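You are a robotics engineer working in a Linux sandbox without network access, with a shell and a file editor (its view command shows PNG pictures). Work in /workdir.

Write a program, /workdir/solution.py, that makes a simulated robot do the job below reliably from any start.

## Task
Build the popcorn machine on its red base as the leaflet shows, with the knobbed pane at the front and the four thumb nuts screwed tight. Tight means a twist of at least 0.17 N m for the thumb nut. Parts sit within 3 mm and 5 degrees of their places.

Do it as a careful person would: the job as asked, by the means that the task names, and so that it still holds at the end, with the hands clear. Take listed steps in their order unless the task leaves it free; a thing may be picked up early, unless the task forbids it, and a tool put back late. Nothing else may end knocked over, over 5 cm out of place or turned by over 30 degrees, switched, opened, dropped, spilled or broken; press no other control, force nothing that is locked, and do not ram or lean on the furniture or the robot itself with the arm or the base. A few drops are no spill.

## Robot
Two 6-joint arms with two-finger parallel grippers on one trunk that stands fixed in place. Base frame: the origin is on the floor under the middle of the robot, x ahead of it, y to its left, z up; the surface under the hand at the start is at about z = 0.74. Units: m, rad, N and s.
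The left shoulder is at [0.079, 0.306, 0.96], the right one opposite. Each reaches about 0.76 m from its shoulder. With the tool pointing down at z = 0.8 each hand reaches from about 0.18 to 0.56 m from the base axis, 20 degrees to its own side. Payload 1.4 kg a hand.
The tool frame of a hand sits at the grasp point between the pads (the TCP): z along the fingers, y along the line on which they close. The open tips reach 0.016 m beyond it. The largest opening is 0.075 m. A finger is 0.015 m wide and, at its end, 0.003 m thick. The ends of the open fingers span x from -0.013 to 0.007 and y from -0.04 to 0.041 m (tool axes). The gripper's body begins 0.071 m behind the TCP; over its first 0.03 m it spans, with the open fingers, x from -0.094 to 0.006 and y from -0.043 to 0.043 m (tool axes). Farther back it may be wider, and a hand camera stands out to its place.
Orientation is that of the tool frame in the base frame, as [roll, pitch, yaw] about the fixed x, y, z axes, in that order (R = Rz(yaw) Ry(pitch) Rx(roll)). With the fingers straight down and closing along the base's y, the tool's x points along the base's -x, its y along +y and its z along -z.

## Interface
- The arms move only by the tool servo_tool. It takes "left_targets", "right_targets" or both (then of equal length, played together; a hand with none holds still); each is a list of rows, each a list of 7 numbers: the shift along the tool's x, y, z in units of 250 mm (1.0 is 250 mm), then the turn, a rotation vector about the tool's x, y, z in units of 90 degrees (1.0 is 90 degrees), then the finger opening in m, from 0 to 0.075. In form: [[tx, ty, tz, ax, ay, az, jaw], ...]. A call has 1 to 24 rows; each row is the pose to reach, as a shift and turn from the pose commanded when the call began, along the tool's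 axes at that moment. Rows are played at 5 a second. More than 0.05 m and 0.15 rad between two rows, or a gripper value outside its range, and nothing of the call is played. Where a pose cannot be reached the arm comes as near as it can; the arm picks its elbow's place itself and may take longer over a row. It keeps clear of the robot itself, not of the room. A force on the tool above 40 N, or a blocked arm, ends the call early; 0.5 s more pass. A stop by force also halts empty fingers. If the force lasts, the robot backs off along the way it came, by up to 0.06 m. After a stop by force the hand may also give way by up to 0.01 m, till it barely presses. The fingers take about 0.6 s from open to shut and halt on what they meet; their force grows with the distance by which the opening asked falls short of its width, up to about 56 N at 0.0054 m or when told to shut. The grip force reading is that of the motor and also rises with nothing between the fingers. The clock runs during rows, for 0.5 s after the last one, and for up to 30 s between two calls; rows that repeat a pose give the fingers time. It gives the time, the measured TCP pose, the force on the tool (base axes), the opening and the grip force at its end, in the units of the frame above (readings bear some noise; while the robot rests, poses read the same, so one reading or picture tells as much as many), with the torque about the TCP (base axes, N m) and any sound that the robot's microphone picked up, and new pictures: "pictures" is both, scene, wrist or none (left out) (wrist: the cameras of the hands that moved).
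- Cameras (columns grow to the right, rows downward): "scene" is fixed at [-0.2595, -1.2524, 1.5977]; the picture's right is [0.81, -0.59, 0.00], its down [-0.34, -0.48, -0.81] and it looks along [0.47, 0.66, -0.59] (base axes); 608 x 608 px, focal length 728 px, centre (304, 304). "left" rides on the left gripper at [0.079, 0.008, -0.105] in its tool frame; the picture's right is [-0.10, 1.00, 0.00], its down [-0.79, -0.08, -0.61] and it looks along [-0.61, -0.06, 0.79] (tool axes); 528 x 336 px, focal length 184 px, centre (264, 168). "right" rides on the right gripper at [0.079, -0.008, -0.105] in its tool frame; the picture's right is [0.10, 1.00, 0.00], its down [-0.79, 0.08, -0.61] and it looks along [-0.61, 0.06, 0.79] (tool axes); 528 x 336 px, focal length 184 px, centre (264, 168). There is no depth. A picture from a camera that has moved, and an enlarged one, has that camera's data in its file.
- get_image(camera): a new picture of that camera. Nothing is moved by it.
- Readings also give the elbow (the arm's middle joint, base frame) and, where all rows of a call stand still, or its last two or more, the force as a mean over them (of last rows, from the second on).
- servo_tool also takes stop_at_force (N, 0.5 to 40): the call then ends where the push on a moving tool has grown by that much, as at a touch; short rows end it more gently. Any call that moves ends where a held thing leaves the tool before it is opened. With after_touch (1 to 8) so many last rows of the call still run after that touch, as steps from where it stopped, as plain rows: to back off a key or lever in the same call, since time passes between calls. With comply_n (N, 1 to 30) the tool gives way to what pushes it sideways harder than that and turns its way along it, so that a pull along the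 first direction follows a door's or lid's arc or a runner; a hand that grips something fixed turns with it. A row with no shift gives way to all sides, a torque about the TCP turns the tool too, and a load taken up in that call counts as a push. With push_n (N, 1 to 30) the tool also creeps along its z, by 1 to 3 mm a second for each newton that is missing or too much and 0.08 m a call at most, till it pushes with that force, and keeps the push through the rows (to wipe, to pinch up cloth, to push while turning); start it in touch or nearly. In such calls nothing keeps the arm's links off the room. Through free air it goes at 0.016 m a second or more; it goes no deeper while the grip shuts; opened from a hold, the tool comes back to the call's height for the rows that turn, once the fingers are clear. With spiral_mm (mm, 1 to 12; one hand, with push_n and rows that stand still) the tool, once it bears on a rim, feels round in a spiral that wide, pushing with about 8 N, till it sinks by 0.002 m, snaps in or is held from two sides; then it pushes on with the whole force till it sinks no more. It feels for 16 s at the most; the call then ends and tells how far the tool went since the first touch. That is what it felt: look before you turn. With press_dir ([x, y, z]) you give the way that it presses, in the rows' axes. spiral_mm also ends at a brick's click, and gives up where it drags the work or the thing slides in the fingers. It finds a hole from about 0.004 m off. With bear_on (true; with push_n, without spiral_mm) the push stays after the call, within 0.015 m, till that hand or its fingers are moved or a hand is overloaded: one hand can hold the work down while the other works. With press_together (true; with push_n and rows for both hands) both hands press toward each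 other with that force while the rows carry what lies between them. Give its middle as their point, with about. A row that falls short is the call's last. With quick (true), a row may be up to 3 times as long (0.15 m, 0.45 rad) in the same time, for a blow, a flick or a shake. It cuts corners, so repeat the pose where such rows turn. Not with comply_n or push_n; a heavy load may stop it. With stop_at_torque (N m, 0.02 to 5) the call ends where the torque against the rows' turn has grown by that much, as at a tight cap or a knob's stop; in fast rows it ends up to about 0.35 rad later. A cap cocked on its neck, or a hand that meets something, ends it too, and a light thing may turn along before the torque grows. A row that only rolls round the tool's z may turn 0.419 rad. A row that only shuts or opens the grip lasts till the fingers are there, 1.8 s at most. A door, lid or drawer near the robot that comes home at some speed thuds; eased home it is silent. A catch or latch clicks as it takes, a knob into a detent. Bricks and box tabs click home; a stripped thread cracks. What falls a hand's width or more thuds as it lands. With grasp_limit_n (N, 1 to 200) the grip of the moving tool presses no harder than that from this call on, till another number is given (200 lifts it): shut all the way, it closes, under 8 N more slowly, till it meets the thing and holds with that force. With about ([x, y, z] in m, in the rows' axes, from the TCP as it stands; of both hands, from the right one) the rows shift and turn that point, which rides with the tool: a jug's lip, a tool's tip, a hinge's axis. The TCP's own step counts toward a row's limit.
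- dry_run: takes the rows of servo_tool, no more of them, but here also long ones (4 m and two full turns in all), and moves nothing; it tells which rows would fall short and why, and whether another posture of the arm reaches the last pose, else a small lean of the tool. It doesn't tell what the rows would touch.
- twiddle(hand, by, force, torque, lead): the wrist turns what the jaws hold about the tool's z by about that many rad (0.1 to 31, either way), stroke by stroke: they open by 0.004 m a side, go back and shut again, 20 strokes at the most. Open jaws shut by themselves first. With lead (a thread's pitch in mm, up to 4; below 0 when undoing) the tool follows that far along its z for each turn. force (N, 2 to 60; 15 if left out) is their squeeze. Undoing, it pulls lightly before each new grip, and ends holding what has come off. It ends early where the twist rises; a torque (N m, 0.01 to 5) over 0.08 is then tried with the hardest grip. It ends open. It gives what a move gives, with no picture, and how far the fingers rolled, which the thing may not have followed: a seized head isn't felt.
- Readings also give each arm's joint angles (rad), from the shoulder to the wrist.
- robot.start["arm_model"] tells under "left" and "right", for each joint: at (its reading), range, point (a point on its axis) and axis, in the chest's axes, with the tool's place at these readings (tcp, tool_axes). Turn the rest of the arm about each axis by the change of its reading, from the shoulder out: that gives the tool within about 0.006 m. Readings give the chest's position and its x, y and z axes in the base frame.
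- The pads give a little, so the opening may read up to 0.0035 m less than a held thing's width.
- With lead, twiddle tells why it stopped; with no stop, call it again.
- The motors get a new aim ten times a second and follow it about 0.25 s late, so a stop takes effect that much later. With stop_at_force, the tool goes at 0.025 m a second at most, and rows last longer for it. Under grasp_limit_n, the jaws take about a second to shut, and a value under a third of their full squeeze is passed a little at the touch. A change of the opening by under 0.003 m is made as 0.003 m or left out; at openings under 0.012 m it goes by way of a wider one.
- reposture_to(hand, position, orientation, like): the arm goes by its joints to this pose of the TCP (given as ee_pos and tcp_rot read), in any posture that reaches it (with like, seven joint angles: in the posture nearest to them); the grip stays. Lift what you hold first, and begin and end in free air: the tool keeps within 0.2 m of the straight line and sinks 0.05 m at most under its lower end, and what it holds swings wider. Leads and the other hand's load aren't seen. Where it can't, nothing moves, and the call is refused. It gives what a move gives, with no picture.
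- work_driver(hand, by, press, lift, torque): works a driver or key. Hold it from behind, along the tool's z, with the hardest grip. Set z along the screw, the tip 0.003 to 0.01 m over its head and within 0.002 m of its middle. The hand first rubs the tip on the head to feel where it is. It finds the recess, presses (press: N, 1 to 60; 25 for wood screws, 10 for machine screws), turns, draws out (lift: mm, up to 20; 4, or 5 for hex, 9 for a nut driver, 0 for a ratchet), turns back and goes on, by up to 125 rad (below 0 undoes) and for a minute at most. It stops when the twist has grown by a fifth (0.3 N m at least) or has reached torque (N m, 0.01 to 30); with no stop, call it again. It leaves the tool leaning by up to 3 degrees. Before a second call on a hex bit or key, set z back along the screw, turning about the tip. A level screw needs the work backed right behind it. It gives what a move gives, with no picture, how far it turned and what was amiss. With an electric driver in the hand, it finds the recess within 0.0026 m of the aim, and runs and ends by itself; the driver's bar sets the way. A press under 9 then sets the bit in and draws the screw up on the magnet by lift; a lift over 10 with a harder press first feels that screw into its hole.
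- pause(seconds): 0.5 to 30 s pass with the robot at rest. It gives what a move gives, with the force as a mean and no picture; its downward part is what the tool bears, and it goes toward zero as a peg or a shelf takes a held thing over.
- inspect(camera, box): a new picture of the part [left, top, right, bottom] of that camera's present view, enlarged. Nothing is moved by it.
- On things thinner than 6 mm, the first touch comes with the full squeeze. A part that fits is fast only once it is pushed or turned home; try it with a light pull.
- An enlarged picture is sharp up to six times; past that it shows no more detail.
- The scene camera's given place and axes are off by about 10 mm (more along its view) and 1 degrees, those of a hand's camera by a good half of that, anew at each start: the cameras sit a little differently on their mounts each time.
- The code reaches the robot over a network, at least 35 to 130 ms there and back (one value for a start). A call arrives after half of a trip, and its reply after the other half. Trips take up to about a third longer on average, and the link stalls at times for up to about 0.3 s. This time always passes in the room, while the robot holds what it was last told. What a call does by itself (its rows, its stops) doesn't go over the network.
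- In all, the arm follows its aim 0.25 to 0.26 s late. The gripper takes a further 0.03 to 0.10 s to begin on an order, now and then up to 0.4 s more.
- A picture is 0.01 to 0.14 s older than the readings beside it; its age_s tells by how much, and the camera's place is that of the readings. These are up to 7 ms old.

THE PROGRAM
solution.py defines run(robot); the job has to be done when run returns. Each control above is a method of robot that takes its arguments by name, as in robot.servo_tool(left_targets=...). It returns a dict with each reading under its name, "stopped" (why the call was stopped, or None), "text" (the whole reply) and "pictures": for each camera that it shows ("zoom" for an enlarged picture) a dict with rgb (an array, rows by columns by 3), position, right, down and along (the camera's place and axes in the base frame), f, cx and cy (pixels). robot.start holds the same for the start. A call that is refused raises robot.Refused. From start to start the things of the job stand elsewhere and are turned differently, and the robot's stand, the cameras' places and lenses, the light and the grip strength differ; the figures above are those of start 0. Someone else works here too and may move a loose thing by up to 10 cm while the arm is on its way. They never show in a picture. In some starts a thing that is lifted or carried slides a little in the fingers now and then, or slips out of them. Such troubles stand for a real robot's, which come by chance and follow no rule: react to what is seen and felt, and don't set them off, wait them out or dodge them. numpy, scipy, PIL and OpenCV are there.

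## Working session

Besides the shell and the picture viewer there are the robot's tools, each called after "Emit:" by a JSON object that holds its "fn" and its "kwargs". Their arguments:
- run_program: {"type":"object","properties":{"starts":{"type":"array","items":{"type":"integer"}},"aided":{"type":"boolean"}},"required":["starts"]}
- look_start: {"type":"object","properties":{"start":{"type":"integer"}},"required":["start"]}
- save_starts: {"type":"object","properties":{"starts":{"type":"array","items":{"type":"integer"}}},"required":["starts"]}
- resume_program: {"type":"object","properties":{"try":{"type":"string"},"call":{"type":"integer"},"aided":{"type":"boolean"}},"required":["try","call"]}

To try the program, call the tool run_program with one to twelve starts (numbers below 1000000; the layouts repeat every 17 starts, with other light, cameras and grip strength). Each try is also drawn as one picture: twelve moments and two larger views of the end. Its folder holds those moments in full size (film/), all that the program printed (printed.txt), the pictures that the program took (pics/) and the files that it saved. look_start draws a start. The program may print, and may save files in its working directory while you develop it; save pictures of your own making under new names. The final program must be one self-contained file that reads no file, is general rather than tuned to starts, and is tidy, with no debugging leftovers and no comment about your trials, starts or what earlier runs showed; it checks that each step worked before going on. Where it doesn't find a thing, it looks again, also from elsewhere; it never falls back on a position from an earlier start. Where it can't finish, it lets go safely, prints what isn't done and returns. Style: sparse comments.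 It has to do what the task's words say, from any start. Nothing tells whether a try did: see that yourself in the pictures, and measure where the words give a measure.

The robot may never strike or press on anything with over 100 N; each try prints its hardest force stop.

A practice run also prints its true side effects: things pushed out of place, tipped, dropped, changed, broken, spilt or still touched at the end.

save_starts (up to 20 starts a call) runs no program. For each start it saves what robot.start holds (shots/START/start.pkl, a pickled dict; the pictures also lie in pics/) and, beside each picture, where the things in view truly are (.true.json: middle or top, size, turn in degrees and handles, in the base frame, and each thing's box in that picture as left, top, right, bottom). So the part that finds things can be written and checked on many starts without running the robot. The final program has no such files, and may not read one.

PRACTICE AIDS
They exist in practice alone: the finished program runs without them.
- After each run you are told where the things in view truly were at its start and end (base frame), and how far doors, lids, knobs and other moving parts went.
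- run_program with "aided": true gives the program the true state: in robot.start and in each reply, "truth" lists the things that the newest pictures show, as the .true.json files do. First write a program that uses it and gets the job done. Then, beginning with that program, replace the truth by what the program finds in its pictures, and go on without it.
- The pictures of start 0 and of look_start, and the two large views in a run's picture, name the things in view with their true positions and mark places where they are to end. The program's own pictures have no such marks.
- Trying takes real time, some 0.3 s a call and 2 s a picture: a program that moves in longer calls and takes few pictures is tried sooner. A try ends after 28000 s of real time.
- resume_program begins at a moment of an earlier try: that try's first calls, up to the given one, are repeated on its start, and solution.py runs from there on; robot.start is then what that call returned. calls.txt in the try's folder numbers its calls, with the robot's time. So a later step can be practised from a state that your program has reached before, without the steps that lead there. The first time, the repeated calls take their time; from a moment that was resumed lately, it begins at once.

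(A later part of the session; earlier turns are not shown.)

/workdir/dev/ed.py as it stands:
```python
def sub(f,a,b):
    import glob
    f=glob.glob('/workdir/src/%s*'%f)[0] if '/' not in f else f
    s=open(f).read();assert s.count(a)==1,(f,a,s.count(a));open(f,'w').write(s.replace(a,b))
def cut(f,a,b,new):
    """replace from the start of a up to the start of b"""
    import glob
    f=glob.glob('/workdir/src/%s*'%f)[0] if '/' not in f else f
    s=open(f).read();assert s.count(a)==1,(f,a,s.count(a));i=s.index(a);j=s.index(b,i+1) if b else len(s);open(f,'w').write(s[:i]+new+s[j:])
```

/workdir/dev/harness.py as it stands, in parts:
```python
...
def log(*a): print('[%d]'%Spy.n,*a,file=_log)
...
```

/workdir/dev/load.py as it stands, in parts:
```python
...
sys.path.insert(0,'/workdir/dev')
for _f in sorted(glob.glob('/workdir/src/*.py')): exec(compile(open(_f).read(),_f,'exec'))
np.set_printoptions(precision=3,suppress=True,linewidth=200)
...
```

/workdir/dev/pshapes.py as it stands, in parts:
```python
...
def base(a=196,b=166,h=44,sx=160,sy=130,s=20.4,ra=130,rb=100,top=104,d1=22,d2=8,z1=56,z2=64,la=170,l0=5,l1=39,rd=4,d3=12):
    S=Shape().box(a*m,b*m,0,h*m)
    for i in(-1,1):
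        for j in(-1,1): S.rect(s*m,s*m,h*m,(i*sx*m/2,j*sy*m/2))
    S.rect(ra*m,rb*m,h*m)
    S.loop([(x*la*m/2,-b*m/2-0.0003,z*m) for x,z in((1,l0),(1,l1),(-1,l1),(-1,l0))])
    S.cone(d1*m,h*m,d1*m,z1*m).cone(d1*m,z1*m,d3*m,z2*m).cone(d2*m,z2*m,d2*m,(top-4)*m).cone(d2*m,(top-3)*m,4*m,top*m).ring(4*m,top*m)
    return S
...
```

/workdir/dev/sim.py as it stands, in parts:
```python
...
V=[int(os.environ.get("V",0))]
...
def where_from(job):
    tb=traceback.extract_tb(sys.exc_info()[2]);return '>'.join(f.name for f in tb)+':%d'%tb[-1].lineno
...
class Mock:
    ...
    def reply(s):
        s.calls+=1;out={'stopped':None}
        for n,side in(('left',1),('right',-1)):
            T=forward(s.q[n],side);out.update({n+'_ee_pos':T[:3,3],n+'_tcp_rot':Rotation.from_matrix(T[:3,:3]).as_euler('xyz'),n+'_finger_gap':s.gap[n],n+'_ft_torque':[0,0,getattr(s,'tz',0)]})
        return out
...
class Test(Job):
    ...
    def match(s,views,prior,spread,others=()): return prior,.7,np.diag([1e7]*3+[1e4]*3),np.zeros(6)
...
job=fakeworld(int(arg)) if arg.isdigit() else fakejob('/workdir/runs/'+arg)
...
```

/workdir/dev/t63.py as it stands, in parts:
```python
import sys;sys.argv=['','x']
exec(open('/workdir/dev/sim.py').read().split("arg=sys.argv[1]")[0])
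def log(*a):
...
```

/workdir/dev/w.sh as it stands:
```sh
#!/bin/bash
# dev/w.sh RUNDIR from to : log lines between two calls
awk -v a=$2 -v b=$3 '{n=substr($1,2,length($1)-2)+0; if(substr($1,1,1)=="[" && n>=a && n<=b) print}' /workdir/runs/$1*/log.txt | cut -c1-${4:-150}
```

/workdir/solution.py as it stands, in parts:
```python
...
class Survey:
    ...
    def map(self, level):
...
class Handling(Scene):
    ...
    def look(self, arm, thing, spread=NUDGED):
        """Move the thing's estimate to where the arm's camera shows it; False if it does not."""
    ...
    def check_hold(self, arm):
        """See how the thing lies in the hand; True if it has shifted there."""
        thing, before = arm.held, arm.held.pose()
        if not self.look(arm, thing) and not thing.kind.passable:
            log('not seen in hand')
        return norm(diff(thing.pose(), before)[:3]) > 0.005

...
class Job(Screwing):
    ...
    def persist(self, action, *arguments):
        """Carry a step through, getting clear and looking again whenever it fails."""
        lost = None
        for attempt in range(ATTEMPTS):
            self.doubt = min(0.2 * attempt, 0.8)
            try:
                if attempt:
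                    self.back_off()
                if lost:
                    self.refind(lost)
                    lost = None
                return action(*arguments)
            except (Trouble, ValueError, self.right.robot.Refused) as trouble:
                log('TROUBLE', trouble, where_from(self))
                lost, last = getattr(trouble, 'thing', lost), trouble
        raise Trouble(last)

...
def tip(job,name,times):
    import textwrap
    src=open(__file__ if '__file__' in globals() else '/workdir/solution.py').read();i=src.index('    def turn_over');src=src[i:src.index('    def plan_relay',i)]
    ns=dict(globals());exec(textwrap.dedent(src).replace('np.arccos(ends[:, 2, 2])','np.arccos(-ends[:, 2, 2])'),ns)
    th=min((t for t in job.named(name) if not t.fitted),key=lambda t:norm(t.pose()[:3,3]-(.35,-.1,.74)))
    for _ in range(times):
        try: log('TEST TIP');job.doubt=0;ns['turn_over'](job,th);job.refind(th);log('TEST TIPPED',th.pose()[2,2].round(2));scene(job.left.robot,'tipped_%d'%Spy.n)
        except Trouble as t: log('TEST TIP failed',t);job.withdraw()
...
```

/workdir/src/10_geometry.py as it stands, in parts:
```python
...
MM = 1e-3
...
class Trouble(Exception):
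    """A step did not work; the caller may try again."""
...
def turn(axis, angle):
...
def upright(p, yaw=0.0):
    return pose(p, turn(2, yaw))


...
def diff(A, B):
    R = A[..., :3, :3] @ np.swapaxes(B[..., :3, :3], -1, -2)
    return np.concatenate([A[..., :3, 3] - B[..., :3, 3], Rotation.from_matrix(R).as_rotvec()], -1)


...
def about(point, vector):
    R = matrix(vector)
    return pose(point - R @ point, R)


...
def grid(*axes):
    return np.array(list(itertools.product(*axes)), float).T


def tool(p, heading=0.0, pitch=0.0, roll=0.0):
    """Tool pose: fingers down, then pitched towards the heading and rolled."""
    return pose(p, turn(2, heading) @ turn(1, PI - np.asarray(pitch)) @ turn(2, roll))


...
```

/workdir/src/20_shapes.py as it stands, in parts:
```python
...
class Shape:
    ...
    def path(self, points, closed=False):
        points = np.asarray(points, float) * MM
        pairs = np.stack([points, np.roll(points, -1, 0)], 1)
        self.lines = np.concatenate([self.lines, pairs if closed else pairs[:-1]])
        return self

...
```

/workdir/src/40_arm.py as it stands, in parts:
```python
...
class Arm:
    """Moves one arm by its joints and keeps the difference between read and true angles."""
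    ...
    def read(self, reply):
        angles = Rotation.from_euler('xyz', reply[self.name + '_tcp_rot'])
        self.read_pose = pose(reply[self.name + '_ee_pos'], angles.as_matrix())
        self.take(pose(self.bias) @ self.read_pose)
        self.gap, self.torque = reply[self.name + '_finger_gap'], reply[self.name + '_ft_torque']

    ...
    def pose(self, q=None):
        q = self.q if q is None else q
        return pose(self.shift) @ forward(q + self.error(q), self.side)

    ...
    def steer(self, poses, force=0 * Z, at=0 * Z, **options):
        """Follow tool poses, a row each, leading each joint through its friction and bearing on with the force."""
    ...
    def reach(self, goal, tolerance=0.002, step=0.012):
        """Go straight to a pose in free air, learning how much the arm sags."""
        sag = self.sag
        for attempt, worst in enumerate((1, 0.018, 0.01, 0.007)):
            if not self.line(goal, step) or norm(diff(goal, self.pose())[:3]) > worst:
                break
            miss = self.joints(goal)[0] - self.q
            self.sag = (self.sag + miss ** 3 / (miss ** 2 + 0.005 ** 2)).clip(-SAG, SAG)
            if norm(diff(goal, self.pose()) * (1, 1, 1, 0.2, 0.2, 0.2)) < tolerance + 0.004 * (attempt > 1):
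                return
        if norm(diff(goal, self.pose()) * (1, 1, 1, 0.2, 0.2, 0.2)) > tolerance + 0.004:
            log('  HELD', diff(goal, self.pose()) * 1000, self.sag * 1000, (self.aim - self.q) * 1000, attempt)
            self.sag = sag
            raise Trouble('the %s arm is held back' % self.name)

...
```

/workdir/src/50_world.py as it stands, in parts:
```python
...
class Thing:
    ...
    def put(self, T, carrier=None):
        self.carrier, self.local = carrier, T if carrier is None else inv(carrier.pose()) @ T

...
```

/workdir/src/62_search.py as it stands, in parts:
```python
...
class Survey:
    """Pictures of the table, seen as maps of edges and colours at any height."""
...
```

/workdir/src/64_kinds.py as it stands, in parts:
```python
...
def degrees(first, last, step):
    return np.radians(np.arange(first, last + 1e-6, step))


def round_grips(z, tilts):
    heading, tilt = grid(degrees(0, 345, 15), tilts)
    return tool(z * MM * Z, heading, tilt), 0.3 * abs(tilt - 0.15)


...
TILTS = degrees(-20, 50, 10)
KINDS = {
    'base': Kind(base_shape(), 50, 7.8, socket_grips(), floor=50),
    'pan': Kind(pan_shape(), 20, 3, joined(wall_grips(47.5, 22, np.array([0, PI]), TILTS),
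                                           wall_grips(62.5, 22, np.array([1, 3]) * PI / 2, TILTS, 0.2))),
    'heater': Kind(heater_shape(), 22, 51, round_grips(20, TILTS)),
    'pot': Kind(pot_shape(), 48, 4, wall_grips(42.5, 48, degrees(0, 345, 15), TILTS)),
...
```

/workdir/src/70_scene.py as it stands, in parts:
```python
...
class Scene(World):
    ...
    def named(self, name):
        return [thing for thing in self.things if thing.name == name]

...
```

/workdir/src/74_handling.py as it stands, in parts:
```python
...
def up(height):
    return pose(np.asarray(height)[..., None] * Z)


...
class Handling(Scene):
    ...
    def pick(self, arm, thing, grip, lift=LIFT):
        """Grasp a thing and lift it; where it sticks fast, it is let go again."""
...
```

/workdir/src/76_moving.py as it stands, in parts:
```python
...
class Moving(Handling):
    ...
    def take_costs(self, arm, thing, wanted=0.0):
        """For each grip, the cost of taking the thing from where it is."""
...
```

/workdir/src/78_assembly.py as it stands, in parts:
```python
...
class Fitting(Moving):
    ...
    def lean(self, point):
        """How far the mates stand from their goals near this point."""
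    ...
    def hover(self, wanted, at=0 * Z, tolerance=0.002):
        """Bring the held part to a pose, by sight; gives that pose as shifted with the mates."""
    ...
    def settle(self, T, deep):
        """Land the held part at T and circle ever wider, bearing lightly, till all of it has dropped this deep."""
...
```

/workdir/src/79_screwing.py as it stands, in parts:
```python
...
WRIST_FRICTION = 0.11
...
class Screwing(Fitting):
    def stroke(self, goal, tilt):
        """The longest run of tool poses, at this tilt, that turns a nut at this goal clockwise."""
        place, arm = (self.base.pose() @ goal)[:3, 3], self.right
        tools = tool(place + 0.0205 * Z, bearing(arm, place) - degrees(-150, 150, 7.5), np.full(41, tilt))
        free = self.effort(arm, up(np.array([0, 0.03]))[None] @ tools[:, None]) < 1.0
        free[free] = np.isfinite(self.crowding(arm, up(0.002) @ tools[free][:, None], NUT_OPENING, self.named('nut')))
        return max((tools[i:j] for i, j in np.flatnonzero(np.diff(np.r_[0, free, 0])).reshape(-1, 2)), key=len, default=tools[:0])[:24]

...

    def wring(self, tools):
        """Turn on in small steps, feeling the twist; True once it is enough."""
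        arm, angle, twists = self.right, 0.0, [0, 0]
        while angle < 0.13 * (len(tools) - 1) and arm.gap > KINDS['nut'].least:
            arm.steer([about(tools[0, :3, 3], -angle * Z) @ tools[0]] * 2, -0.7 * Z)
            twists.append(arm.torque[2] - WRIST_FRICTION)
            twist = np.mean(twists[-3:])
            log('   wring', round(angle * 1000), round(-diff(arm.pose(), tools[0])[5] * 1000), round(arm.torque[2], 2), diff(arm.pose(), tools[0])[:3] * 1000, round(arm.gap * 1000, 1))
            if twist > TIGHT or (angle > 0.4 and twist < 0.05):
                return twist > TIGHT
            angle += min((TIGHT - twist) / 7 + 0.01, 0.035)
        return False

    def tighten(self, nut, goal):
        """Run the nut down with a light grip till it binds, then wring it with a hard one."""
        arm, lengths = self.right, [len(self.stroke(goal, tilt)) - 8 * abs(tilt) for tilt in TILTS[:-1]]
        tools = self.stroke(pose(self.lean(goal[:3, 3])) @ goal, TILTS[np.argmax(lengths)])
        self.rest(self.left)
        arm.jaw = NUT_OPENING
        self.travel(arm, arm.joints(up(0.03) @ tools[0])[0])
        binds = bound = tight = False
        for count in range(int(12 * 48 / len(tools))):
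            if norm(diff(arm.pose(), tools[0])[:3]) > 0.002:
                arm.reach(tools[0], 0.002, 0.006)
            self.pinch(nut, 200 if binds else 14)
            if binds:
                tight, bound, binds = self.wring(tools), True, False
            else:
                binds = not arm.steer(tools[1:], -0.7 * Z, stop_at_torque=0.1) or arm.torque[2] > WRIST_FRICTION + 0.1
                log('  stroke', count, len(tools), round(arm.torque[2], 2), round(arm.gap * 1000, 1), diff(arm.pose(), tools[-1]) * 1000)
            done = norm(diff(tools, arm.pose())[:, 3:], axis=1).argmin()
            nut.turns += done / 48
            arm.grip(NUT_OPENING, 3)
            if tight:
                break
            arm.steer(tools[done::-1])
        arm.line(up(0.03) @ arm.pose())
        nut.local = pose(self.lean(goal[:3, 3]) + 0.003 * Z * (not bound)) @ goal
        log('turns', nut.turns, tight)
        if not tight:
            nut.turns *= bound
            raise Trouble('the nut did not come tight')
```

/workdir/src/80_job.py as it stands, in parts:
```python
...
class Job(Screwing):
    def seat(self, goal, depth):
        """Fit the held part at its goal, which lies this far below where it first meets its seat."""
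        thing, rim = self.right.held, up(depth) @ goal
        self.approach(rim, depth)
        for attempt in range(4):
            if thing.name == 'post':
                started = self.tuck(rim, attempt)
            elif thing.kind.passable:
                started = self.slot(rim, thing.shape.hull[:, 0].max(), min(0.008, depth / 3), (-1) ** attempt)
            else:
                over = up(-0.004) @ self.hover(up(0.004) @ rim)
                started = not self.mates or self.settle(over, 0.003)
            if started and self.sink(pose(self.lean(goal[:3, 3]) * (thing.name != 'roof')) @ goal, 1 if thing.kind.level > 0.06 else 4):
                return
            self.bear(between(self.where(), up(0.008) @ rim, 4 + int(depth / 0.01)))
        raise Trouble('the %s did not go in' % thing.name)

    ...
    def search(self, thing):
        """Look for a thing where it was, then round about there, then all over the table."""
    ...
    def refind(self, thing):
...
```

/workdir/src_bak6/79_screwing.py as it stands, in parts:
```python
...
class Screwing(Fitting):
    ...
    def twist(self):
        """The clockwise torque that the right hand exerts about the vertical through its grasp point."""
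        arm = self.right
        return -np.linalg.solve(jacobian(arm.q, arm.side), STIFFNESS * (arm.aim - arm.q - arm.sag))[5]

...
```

```bash
cd /workdir && python - <<'E'
import sys;sys.path.insert(0,'dev')
from ed import *
sub('64',"""def round_grips(z, tilts):
    heading, tilt = grid(degrees(0, 345, 15), tilts)
    return tool(z * MM * Z, heading, tilt), 0.3 * abs(tilt - 0.15)
""",'''def astride(top, heading, tilt):
    """Tool poses at the top of a round thing, drawn back as they lean so that the pads stay on it."""
    return tool(top - turn(2, heading) @ X * 0.013 * (tilt[:, None] - 0.2).clip(0), heading, tilt)


def round_grips(z, tilts):
    heading, tilt = grid(degrees(0, 345, 15), tilts)
    return astride(z * MM * Z, heading, tilt), 0.3 * abs(tilt - 0.15)
''')
sub('79',"tools = tool(place + 0.0205 * Z,","tools = astride(place + 0.0205 * Z,")
sub('40',"""        self.gap, self.torque = reply[self.name + '_finger_gap'], reply[self.name + '_ft_torque']""",
"""        self.gap, self.load, self.torque = (reply[self.name + key] for key in ('_finger_gap', '_ft_force', '_ft_torque'))""")
sub('79',"""    def wring(self, tools):
        \"\"\"Turn on in small steps, feeling the twist; True once it is enough.\"\"\"
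        arm, angle, twists = self.right, 0.0, [0, 0]
        while angle < 0.13 * (len(tools) - 1) and arm.gap > KINDS['nut'].least:
            arm.steer([about(tools[0, :3, 3], -angle * Z) @ tools[0]] * 2, -0.7 * Z)
            twists.append(arm.torque[2] - WRIST_FRICTION)
""","""    def twist(self, T, place):
        \"\"\"The torque that resists the right hand, at T, about the upright through a place.\"\"\"
        return self.right.torque[2] + np.cross(T[:3, 3] - place, self.right.load)[2] - WRIST_FRICTION

    def wring(self, tools, place):
        \"\"\"Turn on in small steps, feeling the twist; True once it is enough.\"\"\"
        arm, angle, twists = self.right, 0.0, [0, 0]
        while angle < 0.13 * (len(tools) - 1) and arm.gap > KINDS['nut'].least:
            T = about(place, -angle * Z) @ tools[0]
            arm.steer([T] * 2, -0.7 * Z)
            twists.append(self.twist(T, place))
""")
sub('79',"""        tools = self.stroke(pose(self.lean(goal[:3, 3])) @ goal, TILTS[np.argmax(lengths)])
""","""        seat = pose(self.lean(goal[:3, 3])) @ goal
        tools, place = self.stroke(seat, TILTS[np.argmax(lengths)]), (self.base.pose() @ seat)[:3, 3]
""")
sub('79',"self.wring(tools), True, False","self.wring(tools, place), True, False")
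sub('79',"or arm.torque[2] > WRIST_FRICTION + 0.1","or self.twist(tools[-1], place) > 0.1")
sub('79',"nut.local = pose(self.lean(goal[:3, 3]) + 0.003 * Z * (not bound)) @ goal","nut.local = up(0.003 * (not bound)) @ seat")
sub('79',"round(arm.torque[2], 2), diff(arm.pose(), tools[0])[:3] * 1000,","round(arm.torque[2], 2), round(twists[-1], 2), diff(arm.pose(), T)[:3] * 1000,")
E
grep -n "STEP 1[34]" runs/034_start37/log.txt runs/034_start31/log.txt; dev/w.sh 034_start37 955 1120 170 | grep -v "fit \|sight\|view\|hover" | awk '/settle/{ if ($3==3||$3==7) print; next} {print}' | sed 's/array//g' | cut -c1-125 | head -70
```

```text
runs/034_start37/log.txt:894:[938] STEP 13 ('roof',) wall 2141 cpu 257 sim 1424
runs/034_start37/log.txt:1262:[1136] STEP 14 ('nut',) wall 2930 cpu 306 sim 1759
runs/034_start31/log.txt:991:[1134] STEP 13 ('roof',) wall 2421 cpu 254 sim 1712
runs/034_start31/log.txt:1280:[1338] STEP 14 ('nut',) wall 3266 cpu 287 sim 2092
[958]    leans [([1.2, 0.7]), ([1.3, 0.1]), ([0.5, 1.1]), ([-0.5,  0.2])]
[963]    leans [([0.9, 0.5]), ([1.3, 0.1]), ([0.7, 1. ]), ([-0.7,  0.6])]
[968]    leans [([1. , 0.3]), ([1.3, 0.1]), ([0.8, 1.1]), ([-0.3,  0.9])]
[969]   settle 3 -1.0 [ 0.7 -0.5  0.5  4.2 -1.1  0.1] [ 1.1 -0.3 -5.8]
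[973]   settle 7 -0.8 [ 0.5 -0.   0.7  0.1  1.  -2.3] [ 0.6 -0.3 -4.1]
[980]    leans [([0.9, 0.3]), ([1.3, 0.1]), ([0.6, 0.9]), ([-0.4,  1.1])]
[985]    leans [([0.8, 0.3]), ([1.3, 0.1]), ([0.6, 0.5]), ([-0.1,  1.3])]
[986]   settle 3 -1.3 [ 0.8  0.7  0.9  3.7  0.  -0.3] [ 1.1  0.2 -6.3]
[990]   settle 7 -1.6 [1.  1.  1.4 1.6 0.5 1.1] [ 0.7 -0.3 -4.7]
[997]    leans [([0.9, 0.3]), ([1.3, 0.1]), ([0.8, 0.5]), ([-0.1,  1. ])]
[998]   settle 3 -1.4 [ 3.1 -1.2  0.9 -2.9 -2.6 -2.7] [ 1.2  0.2 -3.6]
[1002]   settle 7 -1.2 [ 2.9 -1.1  1.  -0.5 -2.2 -7.5] [ 0.6 -0.2 -3.4]
[1009]    leans [([0.7, 0.1]), ([1.3, 0.1]), ([0.9, 0.4]), ([-0.,  1.])]
[1010]   settle 3 -1.2 [ 0.4 -0.6  0.7  1.7 -4.4 -2.5] [ 1.2  0.  -4.2]
[1014]   settle 7 -1.9 [ 1.9 -0.6  1.2  3.8 -3.7  5.4] [ 0.6 -0.1 -3.6]
[1017] CHECKPOINT trouble_1017 time 1563
[1017] TROUBLE the roof did not go in persist>install>seat:2191
[1018] direct roof 0.66
[1027]    leans [([0.8, 0. ]), ([1.3, 0.1]), ([1.1, 1. ]), ([0. , 0.9])]
[1032]    leans [([0.6, 0. ]), ([1.3, 0.1]), ([0.9, 1.3]), ([-0.3,  1.1])]
[1033]   settle 3 -0.8 [ 1.5  0.3  0.5 -0.3 -2.7 -2.1] [ 1.2  0.1 -6.5]
[1037]   settle 7 -1.7 [ 2.8  0.1  1.2  4.1 -0.6 -2.7] [ 0.5 -0.1 -3.3]
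[1044]    leans [([0.5, 0.1]), ([1.3, 0.1]), ([0.9, 1.3]), ([-0.1,  1.1])]
[1045]   settle 3 -1.6 [ 2.5 -2.1  1.2 -2.8 -2.4 -1.1] [ 1.2  0.3 -3.7]
[1049]   settle 7 -1.7 [ 2.3 -0.3  1.4  0.9 -1.7 -2.9] [ 0.7 -0.2 -4. ]
[1056]    leans [([0.5, 0.1]), ([1.3, 0.1]), ([0.9, 1.3]), ([0. , 1.1])]
[1057]   settle 3 -1.1 [ 1.2 -0.9  0.8 -1.4 -1.7 -0.4] [ 1.3 -0.  -6.4]
[1061]   settle 7 -2.1 [ 2.4  0.5  1.5  5.3 -1.6 -2.1] [ 0.5 -0.1 -3.7]
[1068]    leans [([0.4, 0. ]), ([1.3, 0.1]), ([0.9, 1.3]), ([-0.1,  1.1])]
[1069]   settle 3 -0.5 [ 0.7 -0.3  0.4  0.5 -0.3 -0.1] [ 1.1  0.1 -6. ]
[1073]   settle 7 -1.8 [ 2.8  1.5  1.2  4.7 -1.1 -4.1] [ 0.5 -0.1 -3.8]
[1076] CHECKPOINT trouble_1076 time 1681
[1076] TROUBLE the roof did not go in persist>install>seat:2191
[1077] direct roof 0.66
[1087]    leans [([ 0.3, -0.4]), ([1.3, 0.1]), ([0.1, 1.6]), ([-0.1,  1.1])]
[1092]    leans [([ 0.1, -0.6]), ([-0.6,  0.9]), ([-0.4,  1.2]), ([-2.2,  0.9])]
[1097]    leans [([-0.8, -0.4]), ([-0.6,  0.9]), ([-1.3,  1.6]), ([-3.6,  0.8])]
[1098]   settle 3 4.0 [-0.3  0.3 -4.3 -2.4 -0.9 -2.7] [ 0.4  0.2 -1.5]
[1099]   sunk 0 [  2.9  -2.   11.7   0.1   4.2 -14.8]
[1100]   sunk 1 [ 1.7 -2.5 11.9  1.3  9.8 -6.5]
[1101]   sunk 2 [-2.9 -2.8 12.   4.9 11.4  0.7]
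[1102]   sunk 3 [ -0.5   1.1  11.1   5.2  22.3 -19.3]
[1108]    leans [([-1.2, -0.7]), ([-0.6,  0.9]), ([-1.9,  1.7]), ([-3.6,  0.8])]
[1114]    leans [([-0.9, -0.6]), ([-0.6,  0.9]), ([-0.6, -0.1]), ([-3.6,  0.8])]
[1119]    leans [([-0.7, -1. ]), ([-2.8,  1.6]), ([-0.8, -0.2]), ([-4.4,  0.8])]
```

```bash
cd /workdir && python - <<'E'
import glob,re
for d in sorted(glob.glob('/workdir/runs/03[34]_start*')):
    on=False;out=''
    for l in open(d+'/log.txt'):
        if ' STEP ' in l: on=' STEP 13' in l
        if not on: continue
        m=re.search(r'settle (\d) (\S+)',l)
        if m: out+=(' |' if m[1]=='3' else ' ')+m[2]
        m=re.search(r'sunk (\d) \[\s*(\S+)\s+(\S+)\s+(\S+)',l)
        if m: out+=' s'+m[4]
        if 'TROUBLE' in l: out+=' TROUBLE'
    print(d[-11:],out[:330])
E
```

```text
/033_start0  |-3.2 -2.3 -2.3 -2.9 -2.6 |-2.0 -2.5 -2.5 -2.8 -2.7 |-2.0 -2.4 -2.5 -1.9 -2.6 |-2.1 -2.0 -2.6 -2.2 6.1 s2.3 s2.4
033_start12  |-3.9 -3.2 -3.9 -3.7 -3.8 |3.6 s1.9 s1.9
033_start14  TROUBLE |-2.4 -1.4 -1.2 -1.5 -0.9 |-0.7 -0.8 -1.0 0.1 0.0 s0.8 s0.5
033_start15  |4.2 s0.4 s0.2
033_start16  TROUBLE |-1.6 4.2 s2.2 s1.8
/033_start2  |5.0 s1.1 s1.1
/033_start5  |2.6 5.3 s0.7 s0.9
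/033_start7  |-0.9 3.8 s0.4 s0.2
034_start23  |-0.7 -1.4 -0.7 5.7 s1.5 s1.2
034_start25  |-0.9 5.0 s2.2 s2.7
034_start26  |-0.4 -1.5 5.7 s1.2 s1.1
034_start27  |-3.9 -2.9 -4.0 -4.1 -4.2 |-5.8 -2.1 -3.3 -3.2 -3.7 |-2.8 -3.1 -3.5 -3.4 0.1 s3.3 s3.2
034_start28  |-1.8 -1.7 -1.8 -1.8 -2.3 |-0.0 -0.3 -0.6 0.0 4.2 s0.4 s1.5
034_start29 
034_start30  |3.8 s1.1 s1.3
034_start31  |-2.3 -2.1 -2.2 -1.6 -1.7 |-3.1 -2.6 -3.0 -2.4 -2.4 |-3.0 -2.9 -2.6 -2.5 -2.6 |-2.8 -2.4 -2.4 -2.0 -1.4 TROUBLE |-3.5 -2.8 -2.5 -2.5 -2.6 |-2.9 -2.9 -3.2 -2.5 -2.7 |-3.6 -3.3 -3.2 -3.2 -2.8 |-3.9 -3.6 -3.3 -3.3 -3.3 TROUBLE |-1.8 -2.0 -1.7 -1.5 -1.4 |-2.8 -2.3 -1.2 -1.3 5.8 s1.8 s2.
034_start32  |3.4 s0.4 s1.
034_start35  |2.2 6.6 s1.9 s1.9
034_start37  |-1.0 -0.6 -0.8 -0.7 -0.8 |-1.3 -1.7 -2.0 -1.8 -1.6 |-1.4 -1.7 -1.6 -1.5 -1.2 |-1.2 -1.5 -1.4 -1.2 -1.9 TROUBLE |-0.8 -1.0 -0.9 -1.1 -1.7 |-1.6 -1.5 -1.2 -1.2 -1.7 |-1.1 -1.3 -1.5 -1.8 -2.1 |-0.5 -1.3 -1.5 -1.3 -1.8 TROUBLE |4.0 s11.7 s11.9 s12. s11.1 |3.2 s-2.3 s-0.3
034_start38  |-0.5 2.6 6.6 s0.7 s0.8
```

```bash
cd /workdir && grep -n "astride" src/*.py | head; python - <<'E'
import glob,re
for d in sorted(glob.glob('/workdir/runs/03[34]_start*')):
    on=False;last=None;leans=None;out=[]
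    for l in open(d+'/log.txt'):
        if ' STEP ' in l: on=' STEP 13' in l
        if not on: continue
        if ' leans ' in l: leans=l.split('leans')[1].replace('array','').replace('(','').replace(')','').replace(' ','').strip()
        if ' settle ' in l: last=l.split('settle')[1].split(']')[0];L=leans
        if ' sunk 1' in l: out.append('%s] L%s S%s'%(last,L,l.split('sunk 1')[1].strip()))
    if out: print(d[-7:],re.sub(r' +',' ',out[-1]))
E
```

```text
src/64_kinds.py:7:def astride(top, heading, tilt):
src/64_kinds.py:14:    return astride(z * MM * Z, heading, tilt), 0.3 * abs(tilt - 0.15)
src/79_screwing.py:15:        tools = astride(place + 0.0205 * Z, bearing(arm, place) - degrees(-150, 150, 7.5), np.full(41, tilt))
_start0  7 6.1 [ 0.1 -3.2 -8.4 -17.8 -8.4 6.1] L[[1.2,2.7],[-0.9,-0.1],[-0.,2.9],[-0.1,-0.]] S[ 0.2 0.8 2.4 1.1 2.3 -2.8]
start12  3 3.6 [-0.2 -1.3 -4.2 -2.9 3.2 2.9] L[[-1.2,-0.7],[-2.1,2.],[-0.2,2.8],[-2.5,1.5]] S[ 1.7 -2.4 1.9 -8.4 -10.2 -3.7]
start14  7 0.0 [ 1.1 -4.6 -3. -24.8 -7.9 -19.3] L[[0.6,0.8],[-1.4,-1.2],[0.2,0.8],[-0.1,-1.2]] S[-1.6 0.2 0.5 4.4 4.3 5. ]
start15  3 4.2 [-0. 0.3 -4.9 -5.5 1.6 -1.4] L[[-1.,-0.8],[9.2,1.4],[-0.3,0.8],[0.1,-0.8]] S[ 0.5 -0.3 0.2 -0.8 -0. -6.3]
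start16  4 4.2 [-0.8 -0.1 -5.5 -9.7 -4.4 -3.7] L[[-3.3,-0.8],[0.8,-0.1],[0.9,1.8],[1.3,2.1]] S[-1.2 0.7 1.8 -3.8 10.3 -8.8]
_start2  3 5.0 [-0.8 -1.1 -5.3 -3.7 0.6 -2.5] L[[0.2,-0.1],[0.,-0.7],[-0.,0.7],[-0.1,-0.1]] S[-1.5 -0. 1.1 3.9 8.4 -0.1]
_start5  4 5.3 [ 0.3 0. -5.9 -5.5 1.2 -0.3] L[[0.4,-0.2],[-0.6,-0.5],[-0.1,1.3],[0.2,-1.4]] S[-0.3 0.2 0.9 -0.4 4.2 -3. ]
_start7  4 3.8 [ 2.9 -3.3 -7.8 -25. -18.1 -2.4] L[[-1.,-2.4],[-0.1,-1.4],[-0.,-0.2],[0.1,-1.]] S[-0.4 -0.4 0.2 6.1 6. 5.4]
start23  6 5.7 [ 0.3 -2.2 -8.1 -18.5 -7.5 -3.8] L[[0.4,-0.],[-0.1,0.2],[0.,0.4],[-1.7,-0.3]] S[-0.1 0.3 1.2 1.8 3.3 -5. ]
start25  4 5.0 [ 2.9 -3.7 -8.5 -20.7 -16.9 -1.8] L[[-0.9,-0.8],[0.8,-0.4],[-1.5,2.8],[0.,0.9]] S[ 0.1 -1.2 2.7 2.3 1. 0.2]
start26  5 5.7 [ 3.1 -2.6 -8.6 -18. -13.1 1.5] L[[-0.2,0.5],[-1.,-0.7],[-0.2,0.4],[-0.,-0.8]] S[-0.9 1. 1.1 -0.7 6.2 4.2]
start27  7 0.1 [-0.2 -1.3 -0.6 1.8 -2.9 7.3] L[[0.7,0.7],[-0.4,0.3],[-0.8,0.8],[-1.3,-0.3]] S[-1.9 -0.3 3.2 3.4 19.7 11.5]
start28  7 4.2 [ -0.7 -1.9 -6.5 -21.9 -4.3 -2.7] L[[-0.1,-0.1],[-0.1,1.],[-1.,-0.4],[-2.1,1.4]] S[ 0.9 -1.2 1.5 -6.6 -0.1 -0.6]
start30  3 3.8 [ 0.3 -0.1 -3.9 -0.5 0.7 2.2] L[[0.5,-0.1],[0.4,1.1],[0.9,-2.1],[0.5,0.1]] S[-1.8 1.9 1.3 1. -0.9 -8.1]
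start31  7 5.8 [ -3.9 -2.4 -9.2 -15.4 20.7 4. ] L[[-0.,0.2],[-0.4,0.3],[-0.2,1.1],[1.8,2.7]] S[-0.6 -1.2 2. -6.4 -9.7 3.8]
start32  3 3.4 [ 0.2 -0.9 -3.9 -2.8 -1.9 0.3] L[[0.6,-0.2],[0.3,-0.],[0.7,0.9],[-2.1,1.]] S[ 1.6 0. 1. -3.2 2.5 -1.2]
start35  4 6.6 [ 3. 0.2 -8.4 1. -17.1 1.9] L[[0.8,0.1],[-0.3,0.5],[0.7,0.],[-0.6,1.6]] S[ 0.7 -1.6 1.9 -1.7 2.8 0.5]
start37  3 3.2 [ 1.1 -0.2 -3.4 -1.3 1.1 -3.7] L[[-1.4,-0.8],[-2.8,1.6],[-0.3,-1.6],[-4.1,0.8]] S[-0.3 -2.8 -0.3 -9.8 4.3 -1.5]
start38  5 6.6 [ 2.3 -3.9 -9.2 -16.9 -11.6 2.4] L[[0.5,0.6],[1.3,-0.2],[-0.1,0.3],[-0.3,-0.5]] S[-0.4 0.2 0.8 -1.6 3.2 3.9]
```

```bash
cd /workdir && python - <<'E'
import sys;sys.path.insert(0,'dev')
from ed import *
sub('80',"""                over = up(-0.004) @ self.hover(up(0.004) @ rim)
                started = not self.mates or self.settle(over, 0.003)
""","""                aside = 0.0025 * (attempt > 0) * turn(2, 2.1 * attempt + 5 * self.doubt) @ X
                over = up(-0.004) @ self.hover(pose(aside + 0.004 * Z) @ rim)
                started = not self.mates or self.settle(over, 0.003)
""")
E
python - <<'E'
import glob,pickle,collections,re
tot=collections.Counter();ev=[]
for d in sorted(glob.glob('/workdir/runs/03[1234]_start*')):
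    S=[]
    try: f=open(d+'/sends.pkl','rb')
    except OSError: continue
    while 1:
        try: S.append(pickle.load(f))
        except EOFError: break
    L=open(d+'/log.txt').read().split('\n')
    for l in L:
        m=re.search(r'\] gap ([a-z ]+) ',l)
        if m: tot[m[1]]+=1
    for i,l in enumerate(L):
        if 'TROUBLE' in l and 'send>send' in l: ev.append((d[-11:],l[:130].replace('persist>install>','').replace('TROUBLE the ','').replace('is not where it was','')))
print(tot)
for e in ev: print(*e)
E
```

```text
Counter({'post': 142, 'nut': 88, 'narrow pane': 47, 'wide pane': 42, 'base': 37, 'roof': 33, 'knobbed pane': 25, 'sign': 25, 'cup': 24, 'pan': 22, 'pot': 22, 'heater': 21, 'stirrer': 21, 'lid': 20})
033_start12 [507] post  fetch>relay>set_down>travel>glide>send>send:746
033_start12 [2187] nut  start_nut>approach>travel>glide>send>send:746
033_start12 [2485] nut  fetch>pick>pick>reach>line>steer>send>send:746
033_start12 [2823] nut  fetch>relay>set_down>travel>glide>send>send:746
033_start15 [2144] nut  start_nut>approach>travel>glide>send>send:746
/033_start2 [919] nut  fetch>pick>pick>reach>line>steer>send>send:746
/033_start5 [446] post  fetch>relay>pick>grip>send>send:746
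034_start29 [559] post  fetch>relay>set_down>travel>glide>send>send:747
034_start35 [662] post  seat>approach>travel>glide>send>send:747
034_start35 [1110] nut  start_nut>approach>travel>glide>send>send:747
034_start38 [1715] cup  seat>approach>travel>glide>send>send:747
```

```bash
cd /workdir && cat dev/sim.py | head -60; cat build.sh dev/mix.sh; (timeout 500 python dev/t22.py 0 7 11 > tmp/a.txt 2>&1 &  timeout 500 python dev/t22.py 4 12 16 > tmp/b.txt 2>&1; wait; cut -c1-220 tmp/a.txt tmp/b.txt | tail -40)
```

```text
# smoke test on a kinematic mock: python dev/sim.py CHECKPOINT [first step]
exec(open('/workdir/dev/fake.py').read())
import traceback,os
np.set_printoptions(precision=1)
V=[int(os.environ.get("V",0))]
def log(*a):
    if V[0] or str(a[0]).split()[0] in('TROUBLE','pass','relay','direct','strokes','drag') and a[0]!='drag': print('   ',*a,flush=True)
def seen(*a): pass
def shot(*a): pass
def probe(*a): pass
def where_from(job):
    tb=traceback.extract_tb(sys.exc_info()[2]);return '>'.join(f.name for f in tb)+':%d'%tb[-1].lineno
class Spy: n=0
class Mock:
    class Refused(Exception): pass
    def __init__(s,job):
        s.job=job;s.start=job.left.robot.start;s.t=0;s.pics=0;s.calls=0;s.last={'right_ft_torque':0,'right_grip_force':0}
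        s.q={a.name:a.q.copy() for a in(job.left,job.right)};s.cmd={a.name:forward(a.aim,a.side) for a in(job.left,job.right)};s.gap={a.name:a.gap for a in(job.left,job.right)}
        for a in(job.left,job.right): a.robot=s;a.bias=0*a.bias
    def reply(s):
        s.calls+=1;out={'stopped':None}
        for n,side in(('left',1),('right',-1)):
            T=forward(s.q[n],side);out.update({n+'_ee_pos':T[:3,3],n+'_tcp_rot':Rotation.from_matrix(T[:3,:3]).as_euler('xyz'),n+'_finger_gap':s.gap[n],n+'_ft_torque':[0,0,getattr(s,'tz',0)]})
        return out
    def servo_tool(s,left_targets=None,right_targets=None,**o):
        n='left' if left_targets else 'right';arm=getattr(s.job,n);rows=np.array(left_targets or right_targets);assert len(rows)<=24
        prev=np.eye(4)
        for r in rows:
            D=pose(r[:3]*.25,matrix(r[3:6]*PI/2));d=diff(D,prev);prev=D
            if norm(d[:3])>.05*(3 if o.get('quick') else 1) or norm(d[3:])>.15*(3 if o.get('quick') else 1): raise s.Refused('step')
            T=s.cmd[n]@D;a=inverse(T,arm.side)[0];s.q[n]=s.q[n].clip(a-DEADBAND,a+DEADBAND)
        s.cmd[n]=T;s.t+=len(rows)*.2+.6
        if rows[-1,6]>0: s.gap[n]=rows[-1,6]
        elif not arm.held: s.gap[n]=min((t for t in s.job.things if t.kind),key=lambda t:t.distance(apply(arm.pose(),[(0,0,.012)]))[0]).kind.width
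        return s.reply()
    def reposture_to(s,hand,position,orientation,like):
        s.cmd[hand]=pose(position,Rotation.from_euler('xyz',orientation).as_matrix());return s.reply()
    def get_image(s,camera,key=None):
        s.pics+=1;arm=getattr(s.job,camera);T=forward(s.q[camera],arm.side)@arm.given_mount
        return {'pictures':{key or camera:dict(s.start['pictures'][camera],position=T[:3,3],right=T[:3,0],down=T[:3,1],along=T[:3,2])}}
    def inspect(s,camera,box): return s.get_image(camera,'zoom')
class Test(Job):
    k=0
    def match(s,views,prior,spread,others=()): return prior,.7,np.diag([1e7]*3+[1e4]*3),np.zeros(6)
    def bear(s,poses,force=0*Z,at=0*Z): Job.bear(s,poses)
    def drag(s,grip,path): s.base.put(path[-1])
    def misfit(s,*a): Job.misfit(s,*a);return 0
    def pinch(s,*a): s.k+=1;s.right.robot.tz=.5*(s.k>3);Job.pinch(s,*a)
    def tighten(s,*a): s.k=0;Job.tighten(s,*a)
    def settle(s,T,d): Job.settle(s,T,d+.004);Job.settle(s,T,d);return True
    def catch(s,*a): Job.catch(s,*a);return True
    def on_stud(s,*a): Job.on_stud(s,*a);return True
    def lodge(s,*a): Job.lodge(s,*a);return True
    def let_go(s,arm,carrier=None):
        th=arm.held;Job.let_go(s,arm,carrier)
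    def install(s,thing,goal,depth):
        Job.install(s,thing,goal,depth);thing.local=thing.goal
arg=sys.argv[1]
job=fakeworld(int(arg)) if arg.isdigit() else fakejob('/workdir/runs/'+arg)
job.drags=int(os.environ.get("DRAGS",0));job.__class__=Test;m=Mock(job);job.mates=[];job.doubt=0
#!/bin/bash
# ./build.sh [wrapper.py] : concatenates src (and the development harness and a wrapper) into solution.py
cd /workdir; cat src/*.py > solution.py
if [ -n "$1" ]; then cat dev/harness.py dev/$1 >> solution.py; fi
python -m py_compile solution.py && wc -l < solution.py
#!/bin/bash
# dev/mix.sh 'LIMIT=..;MODES={};PAIR=()'
cd /workdir; cp dev/w_mix.py dev/_w.py; echo "$1" >> dev/_w.py; ./build.sh _w.py
0 DRAG 146 mis 0.8 knob p2:3.5 roof d:1.5 sign p2:3.7 t12
7 DRAG 329 mis 0.9 wide p2:4.6 knob p2:3.9 roof rr:3.3 sign p2:4.3 t19
11 DRAG 343 mis 1.3 DRAG 26 mis 1.3 DRAG 19 mis 0.9 narr p2:3.7 wide p2:4.6 knob p2:4.0 roof d:1.4 sign p1:3.4 t15
4 DRAG 125 mis 0.2 roof d:1.5 t13
12 DRAG 323 mis 0.8 wide p2:4.6 knob p2:3.9 roof d:1.4 t20
16 clear stirrer 0.8 clear lid 1.0 DRAG 320 mis 1.7 DRAG 32 mis 1.0 DRAG 37 mis 0.2 STAGE [ 0.4 -0.7] wide p2:4.2 roof d:1.5 t15
```

```bash
cd /workdir && python - <<'E'
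import sys;sys.path.insert(0,'dev')
from ed import *
sub('74',"""        if not self.look(arm, thing) and not thing.kind.passable:
            log('not seen in hand')
""","""        self.look(arm, thing)
""")
sub('80',"""                log('TROUBLE', trouble, where_from(self))
""","""                log('TROUBLE', trouble, where_from(self))
                print('Setback:', trouble)
""")
sub('80',"except (Trouble, ValueError, self.right.robot.Refused) as trouble:","except (Trouble, ValueError, IndexError, self.right.robot.Refused) as trouble:")
sub('/workdir/dev/sim.py',"n+'_ft_torque':","n+'_ft_force':[0,0,0],n+'_ft_torque':")
E
cat > final.py <<'E'
"""Builds the tidy program: src without the development calls. usage: python final.py [out]"""
import ast,glob,sys,re
src=''.join(open(f).read() for f in sorted(glob.glob('/workdir/src/*.py')))
drop=set()
for n in ast.walk(ast.parse(src)):
    if isinstance(n,ast.Expr) and isinstance(n.value,ast.Call) and isinstance(n.value.func,ast.Name) and n.value.func.id in('log','seen','shot'):
        drop|=set(range(n.lineno,n.end_lineno+1))
out=''.join(l for k,l in enumerate(src.splitlines(True),1) if k not in drop)
out=re.sub(r'\n{4,}','\n\n\n',out)
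out=re.sub(r'\n+(# -{20,})',r'\n\n\n\1',out).rstrip('\n')+'\n'
tree=ast.parse(out)
for w in('Spy','where_from','pickle','open('): assert w not in out,w
assert not re.search(r'(?<![.\w])(log|shot)\(',out)
for f in ast.walk(tree):
    if isinstance(f,ast.FunctionDef):
        st={n.id for n in ast.walk(f) if isinstance(n,ast.Name) and isinstance(n.ctx,ast.Store)}|{a.arg for a in f.args.args}
        ld={n.id for n in ast.walk(f) if isinstance(n,ast.Name) and isinstance(n.ctx,ast.Load)}
        if st-ld-{'_','self'}: print('unused in',f.name,st-ld-{'_','self'})
        if len(re.findall(r'\b%s\b'%f.name,out))<2 and f.name not in('run','__init__'): print('never called',f.name)
for n in tree.body:
    for t in (n.targets if isinstance(n,ast.Assign) else []):
        for m in ast.walk(t):
            if isinstance(m,ast.Name) and len(re.findall(r'\b%s\b'%m.id,out))<2: print('unused constant',m.id)
open(sys.argv[1] if len(sys.argv)>1 else '/workdir/solution.py','w').write(out)
print(out.count('\n'),'lines, longest',max(map(len,out.split('\n'))))
E
python final.py tmp/final.py; python -m pyflakes tmp/final.py 2>&1 | head; sed -n 1,32p tmp/final.py; timeout 550 python dev/sim.py 034_start38/cp_drag.pkl 12 2>&1| grep -v "^   " | tail -14
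```

```text
unused in tighten {'count'}
2376 lines, longest 172
python3.13: No module named pyflakes
"""Builds the popcorn machine with two arms, guided by the hand cameras."""
import functools
import itertools

import cv2
import numpy as np
from scipy.linalg import block_diag
from scipy.optimize import least_squares
from scipy.spatial.distance import cdist
from scipy.spatial.transform import Rotation

MM = 1e-3
PI = np.pi
X, Y, Z = np.eye(3)
CORNERS = np.array([(1, 1), (-1, 1), (-1, -1), (1, -1)])
norm = np.linalg.norm


class Trouble(Exception):
    """A step did not work; the caller may try again."""


class Lost(Trouble):
    """A thing is not where it was thought to be."""

    def __init__(self, thing):
        super().__init__('the %s is not where it was' % thing.name)
        self.thing = thing


# ---------------------------------------------------------------- poses

12 knobbed pane cpu 2 sim 61 pics 21 calls 26
13 roof cpu 2 sim 54 pics 16 calls 21
14 nut cpu 2 sim 109 pics 20 calls 45
15 nut cpu 2 sim 119 pics 20 calls 49
16 nut cpu 2 sim 121 pics 20 calls 49
17 nut cpu 2 sim 117 pics 20 calls 48
18 cup cpu 2 sim 51 pics 16 calls 20
19 sign cpu 1 sim 51 pics 21 calls 21
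```

```bash
cd /workdir && python - <<'E'
import sys;sys.path.insert(0,'dev')
from ed import *
sub('79',"for count in range(int(12","for _ in range(int(12")
sub('79',"log('  stroke', count, len","log('  stroke', _, len")
E
sed -n 60,80p dev/sim.py; cat > dev/t80.py <<'E'
import sys;sys.argv=['x','034_start38/cp_drag.pkl']
src=open('/workdir/dev/sim.py').read();exec(src[:src.index('job.drags=')]+src[src.index('job.drags='):].split('\n')[0])
V[0]=1
import itertools
for name,scores in(('nut',[.1,.1,.1,.4]),('post',[.5,.6]),('cup',[0,0,0]),('roof',[.6])):
    th=job.named(name)[0];it=iter(scores);job.match=lambda *a:None
    if name=='post': th.put(upright((.45,-.55,.74),1)@th.kind.falls[0])
    T=th.pose();Survey.locate=lambda s,t,avoid=(): (next(it),T)
    try: job.refind(th);print(name,'found')
    except Trouble as t: print(name,t)
arm=job.right;th=job.named('cup')[0];job.match=Test.match.__get__(job);g=th.kind.grips[job.take_costs(arm,th).argmin()]
_r=Arm.reach
def reach(s,*a):
    if s.held: raise Trouble('held back')
    _r(s,*a)
Arm.reach=reach
try: job.pick(arm,th,g)
except Trouble as t: print(t,arm.held,th.carrier,th.pose()[:3,3]*1000)
E
timeout 500 python dev/t80.py 2>&1 | grep -v "view" | tail
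```

```text
job.drags=int(os.environ.get("DRAGS",0));job.__class__=Test;m=Mock(job);job.mates=[];job.doubt=0
for t in job.things:
    t.goal=t.home=t.local;t.dropped=False
done=sum(t.fitted for t in job.things);first=int(sys.argv[2]) if len(sys.argv)>2 else 0
for k,step in enumerate(job.steps()):
    if k<done: continue
    if k<first:
        t=min((t for t in job.named(step[0]) if not t.fitted),key=lambda t:t.pose()[0,3]);t.carrier=job.base;t.local=t.goal=upright(np.array(step[1])*MM,step[2]);t.fitted=True;continue
    t0,s0,p0,c0=time.time(),m.t,m.pics,m.calls
    try: job.step(*step)
    except Trouble as e: print('FAILED',e);break
    print(k,step[0],'cpu %.0f sim %.0f pics %d calls %d'%(time.time()-t0,m.t-s0,m.pics-p0,m.calls-c0),flush=True)
job.withdraw()
nut found
post found
cup the cup was not found again
roof found
    gap cup 40.0
the cup is not where it was None None [ 324.2 -173.2  737.7]
```

```bash
cd /workdir && cp -r src src_bak11 && dev/mix.sh 'LIMIT=160;MODES={};TIPS={(34,17):("nut",1),(36,17):("nut",2),(39,18):("cup",1),(42,17):("nut",1)}'
```

```text
2532
```

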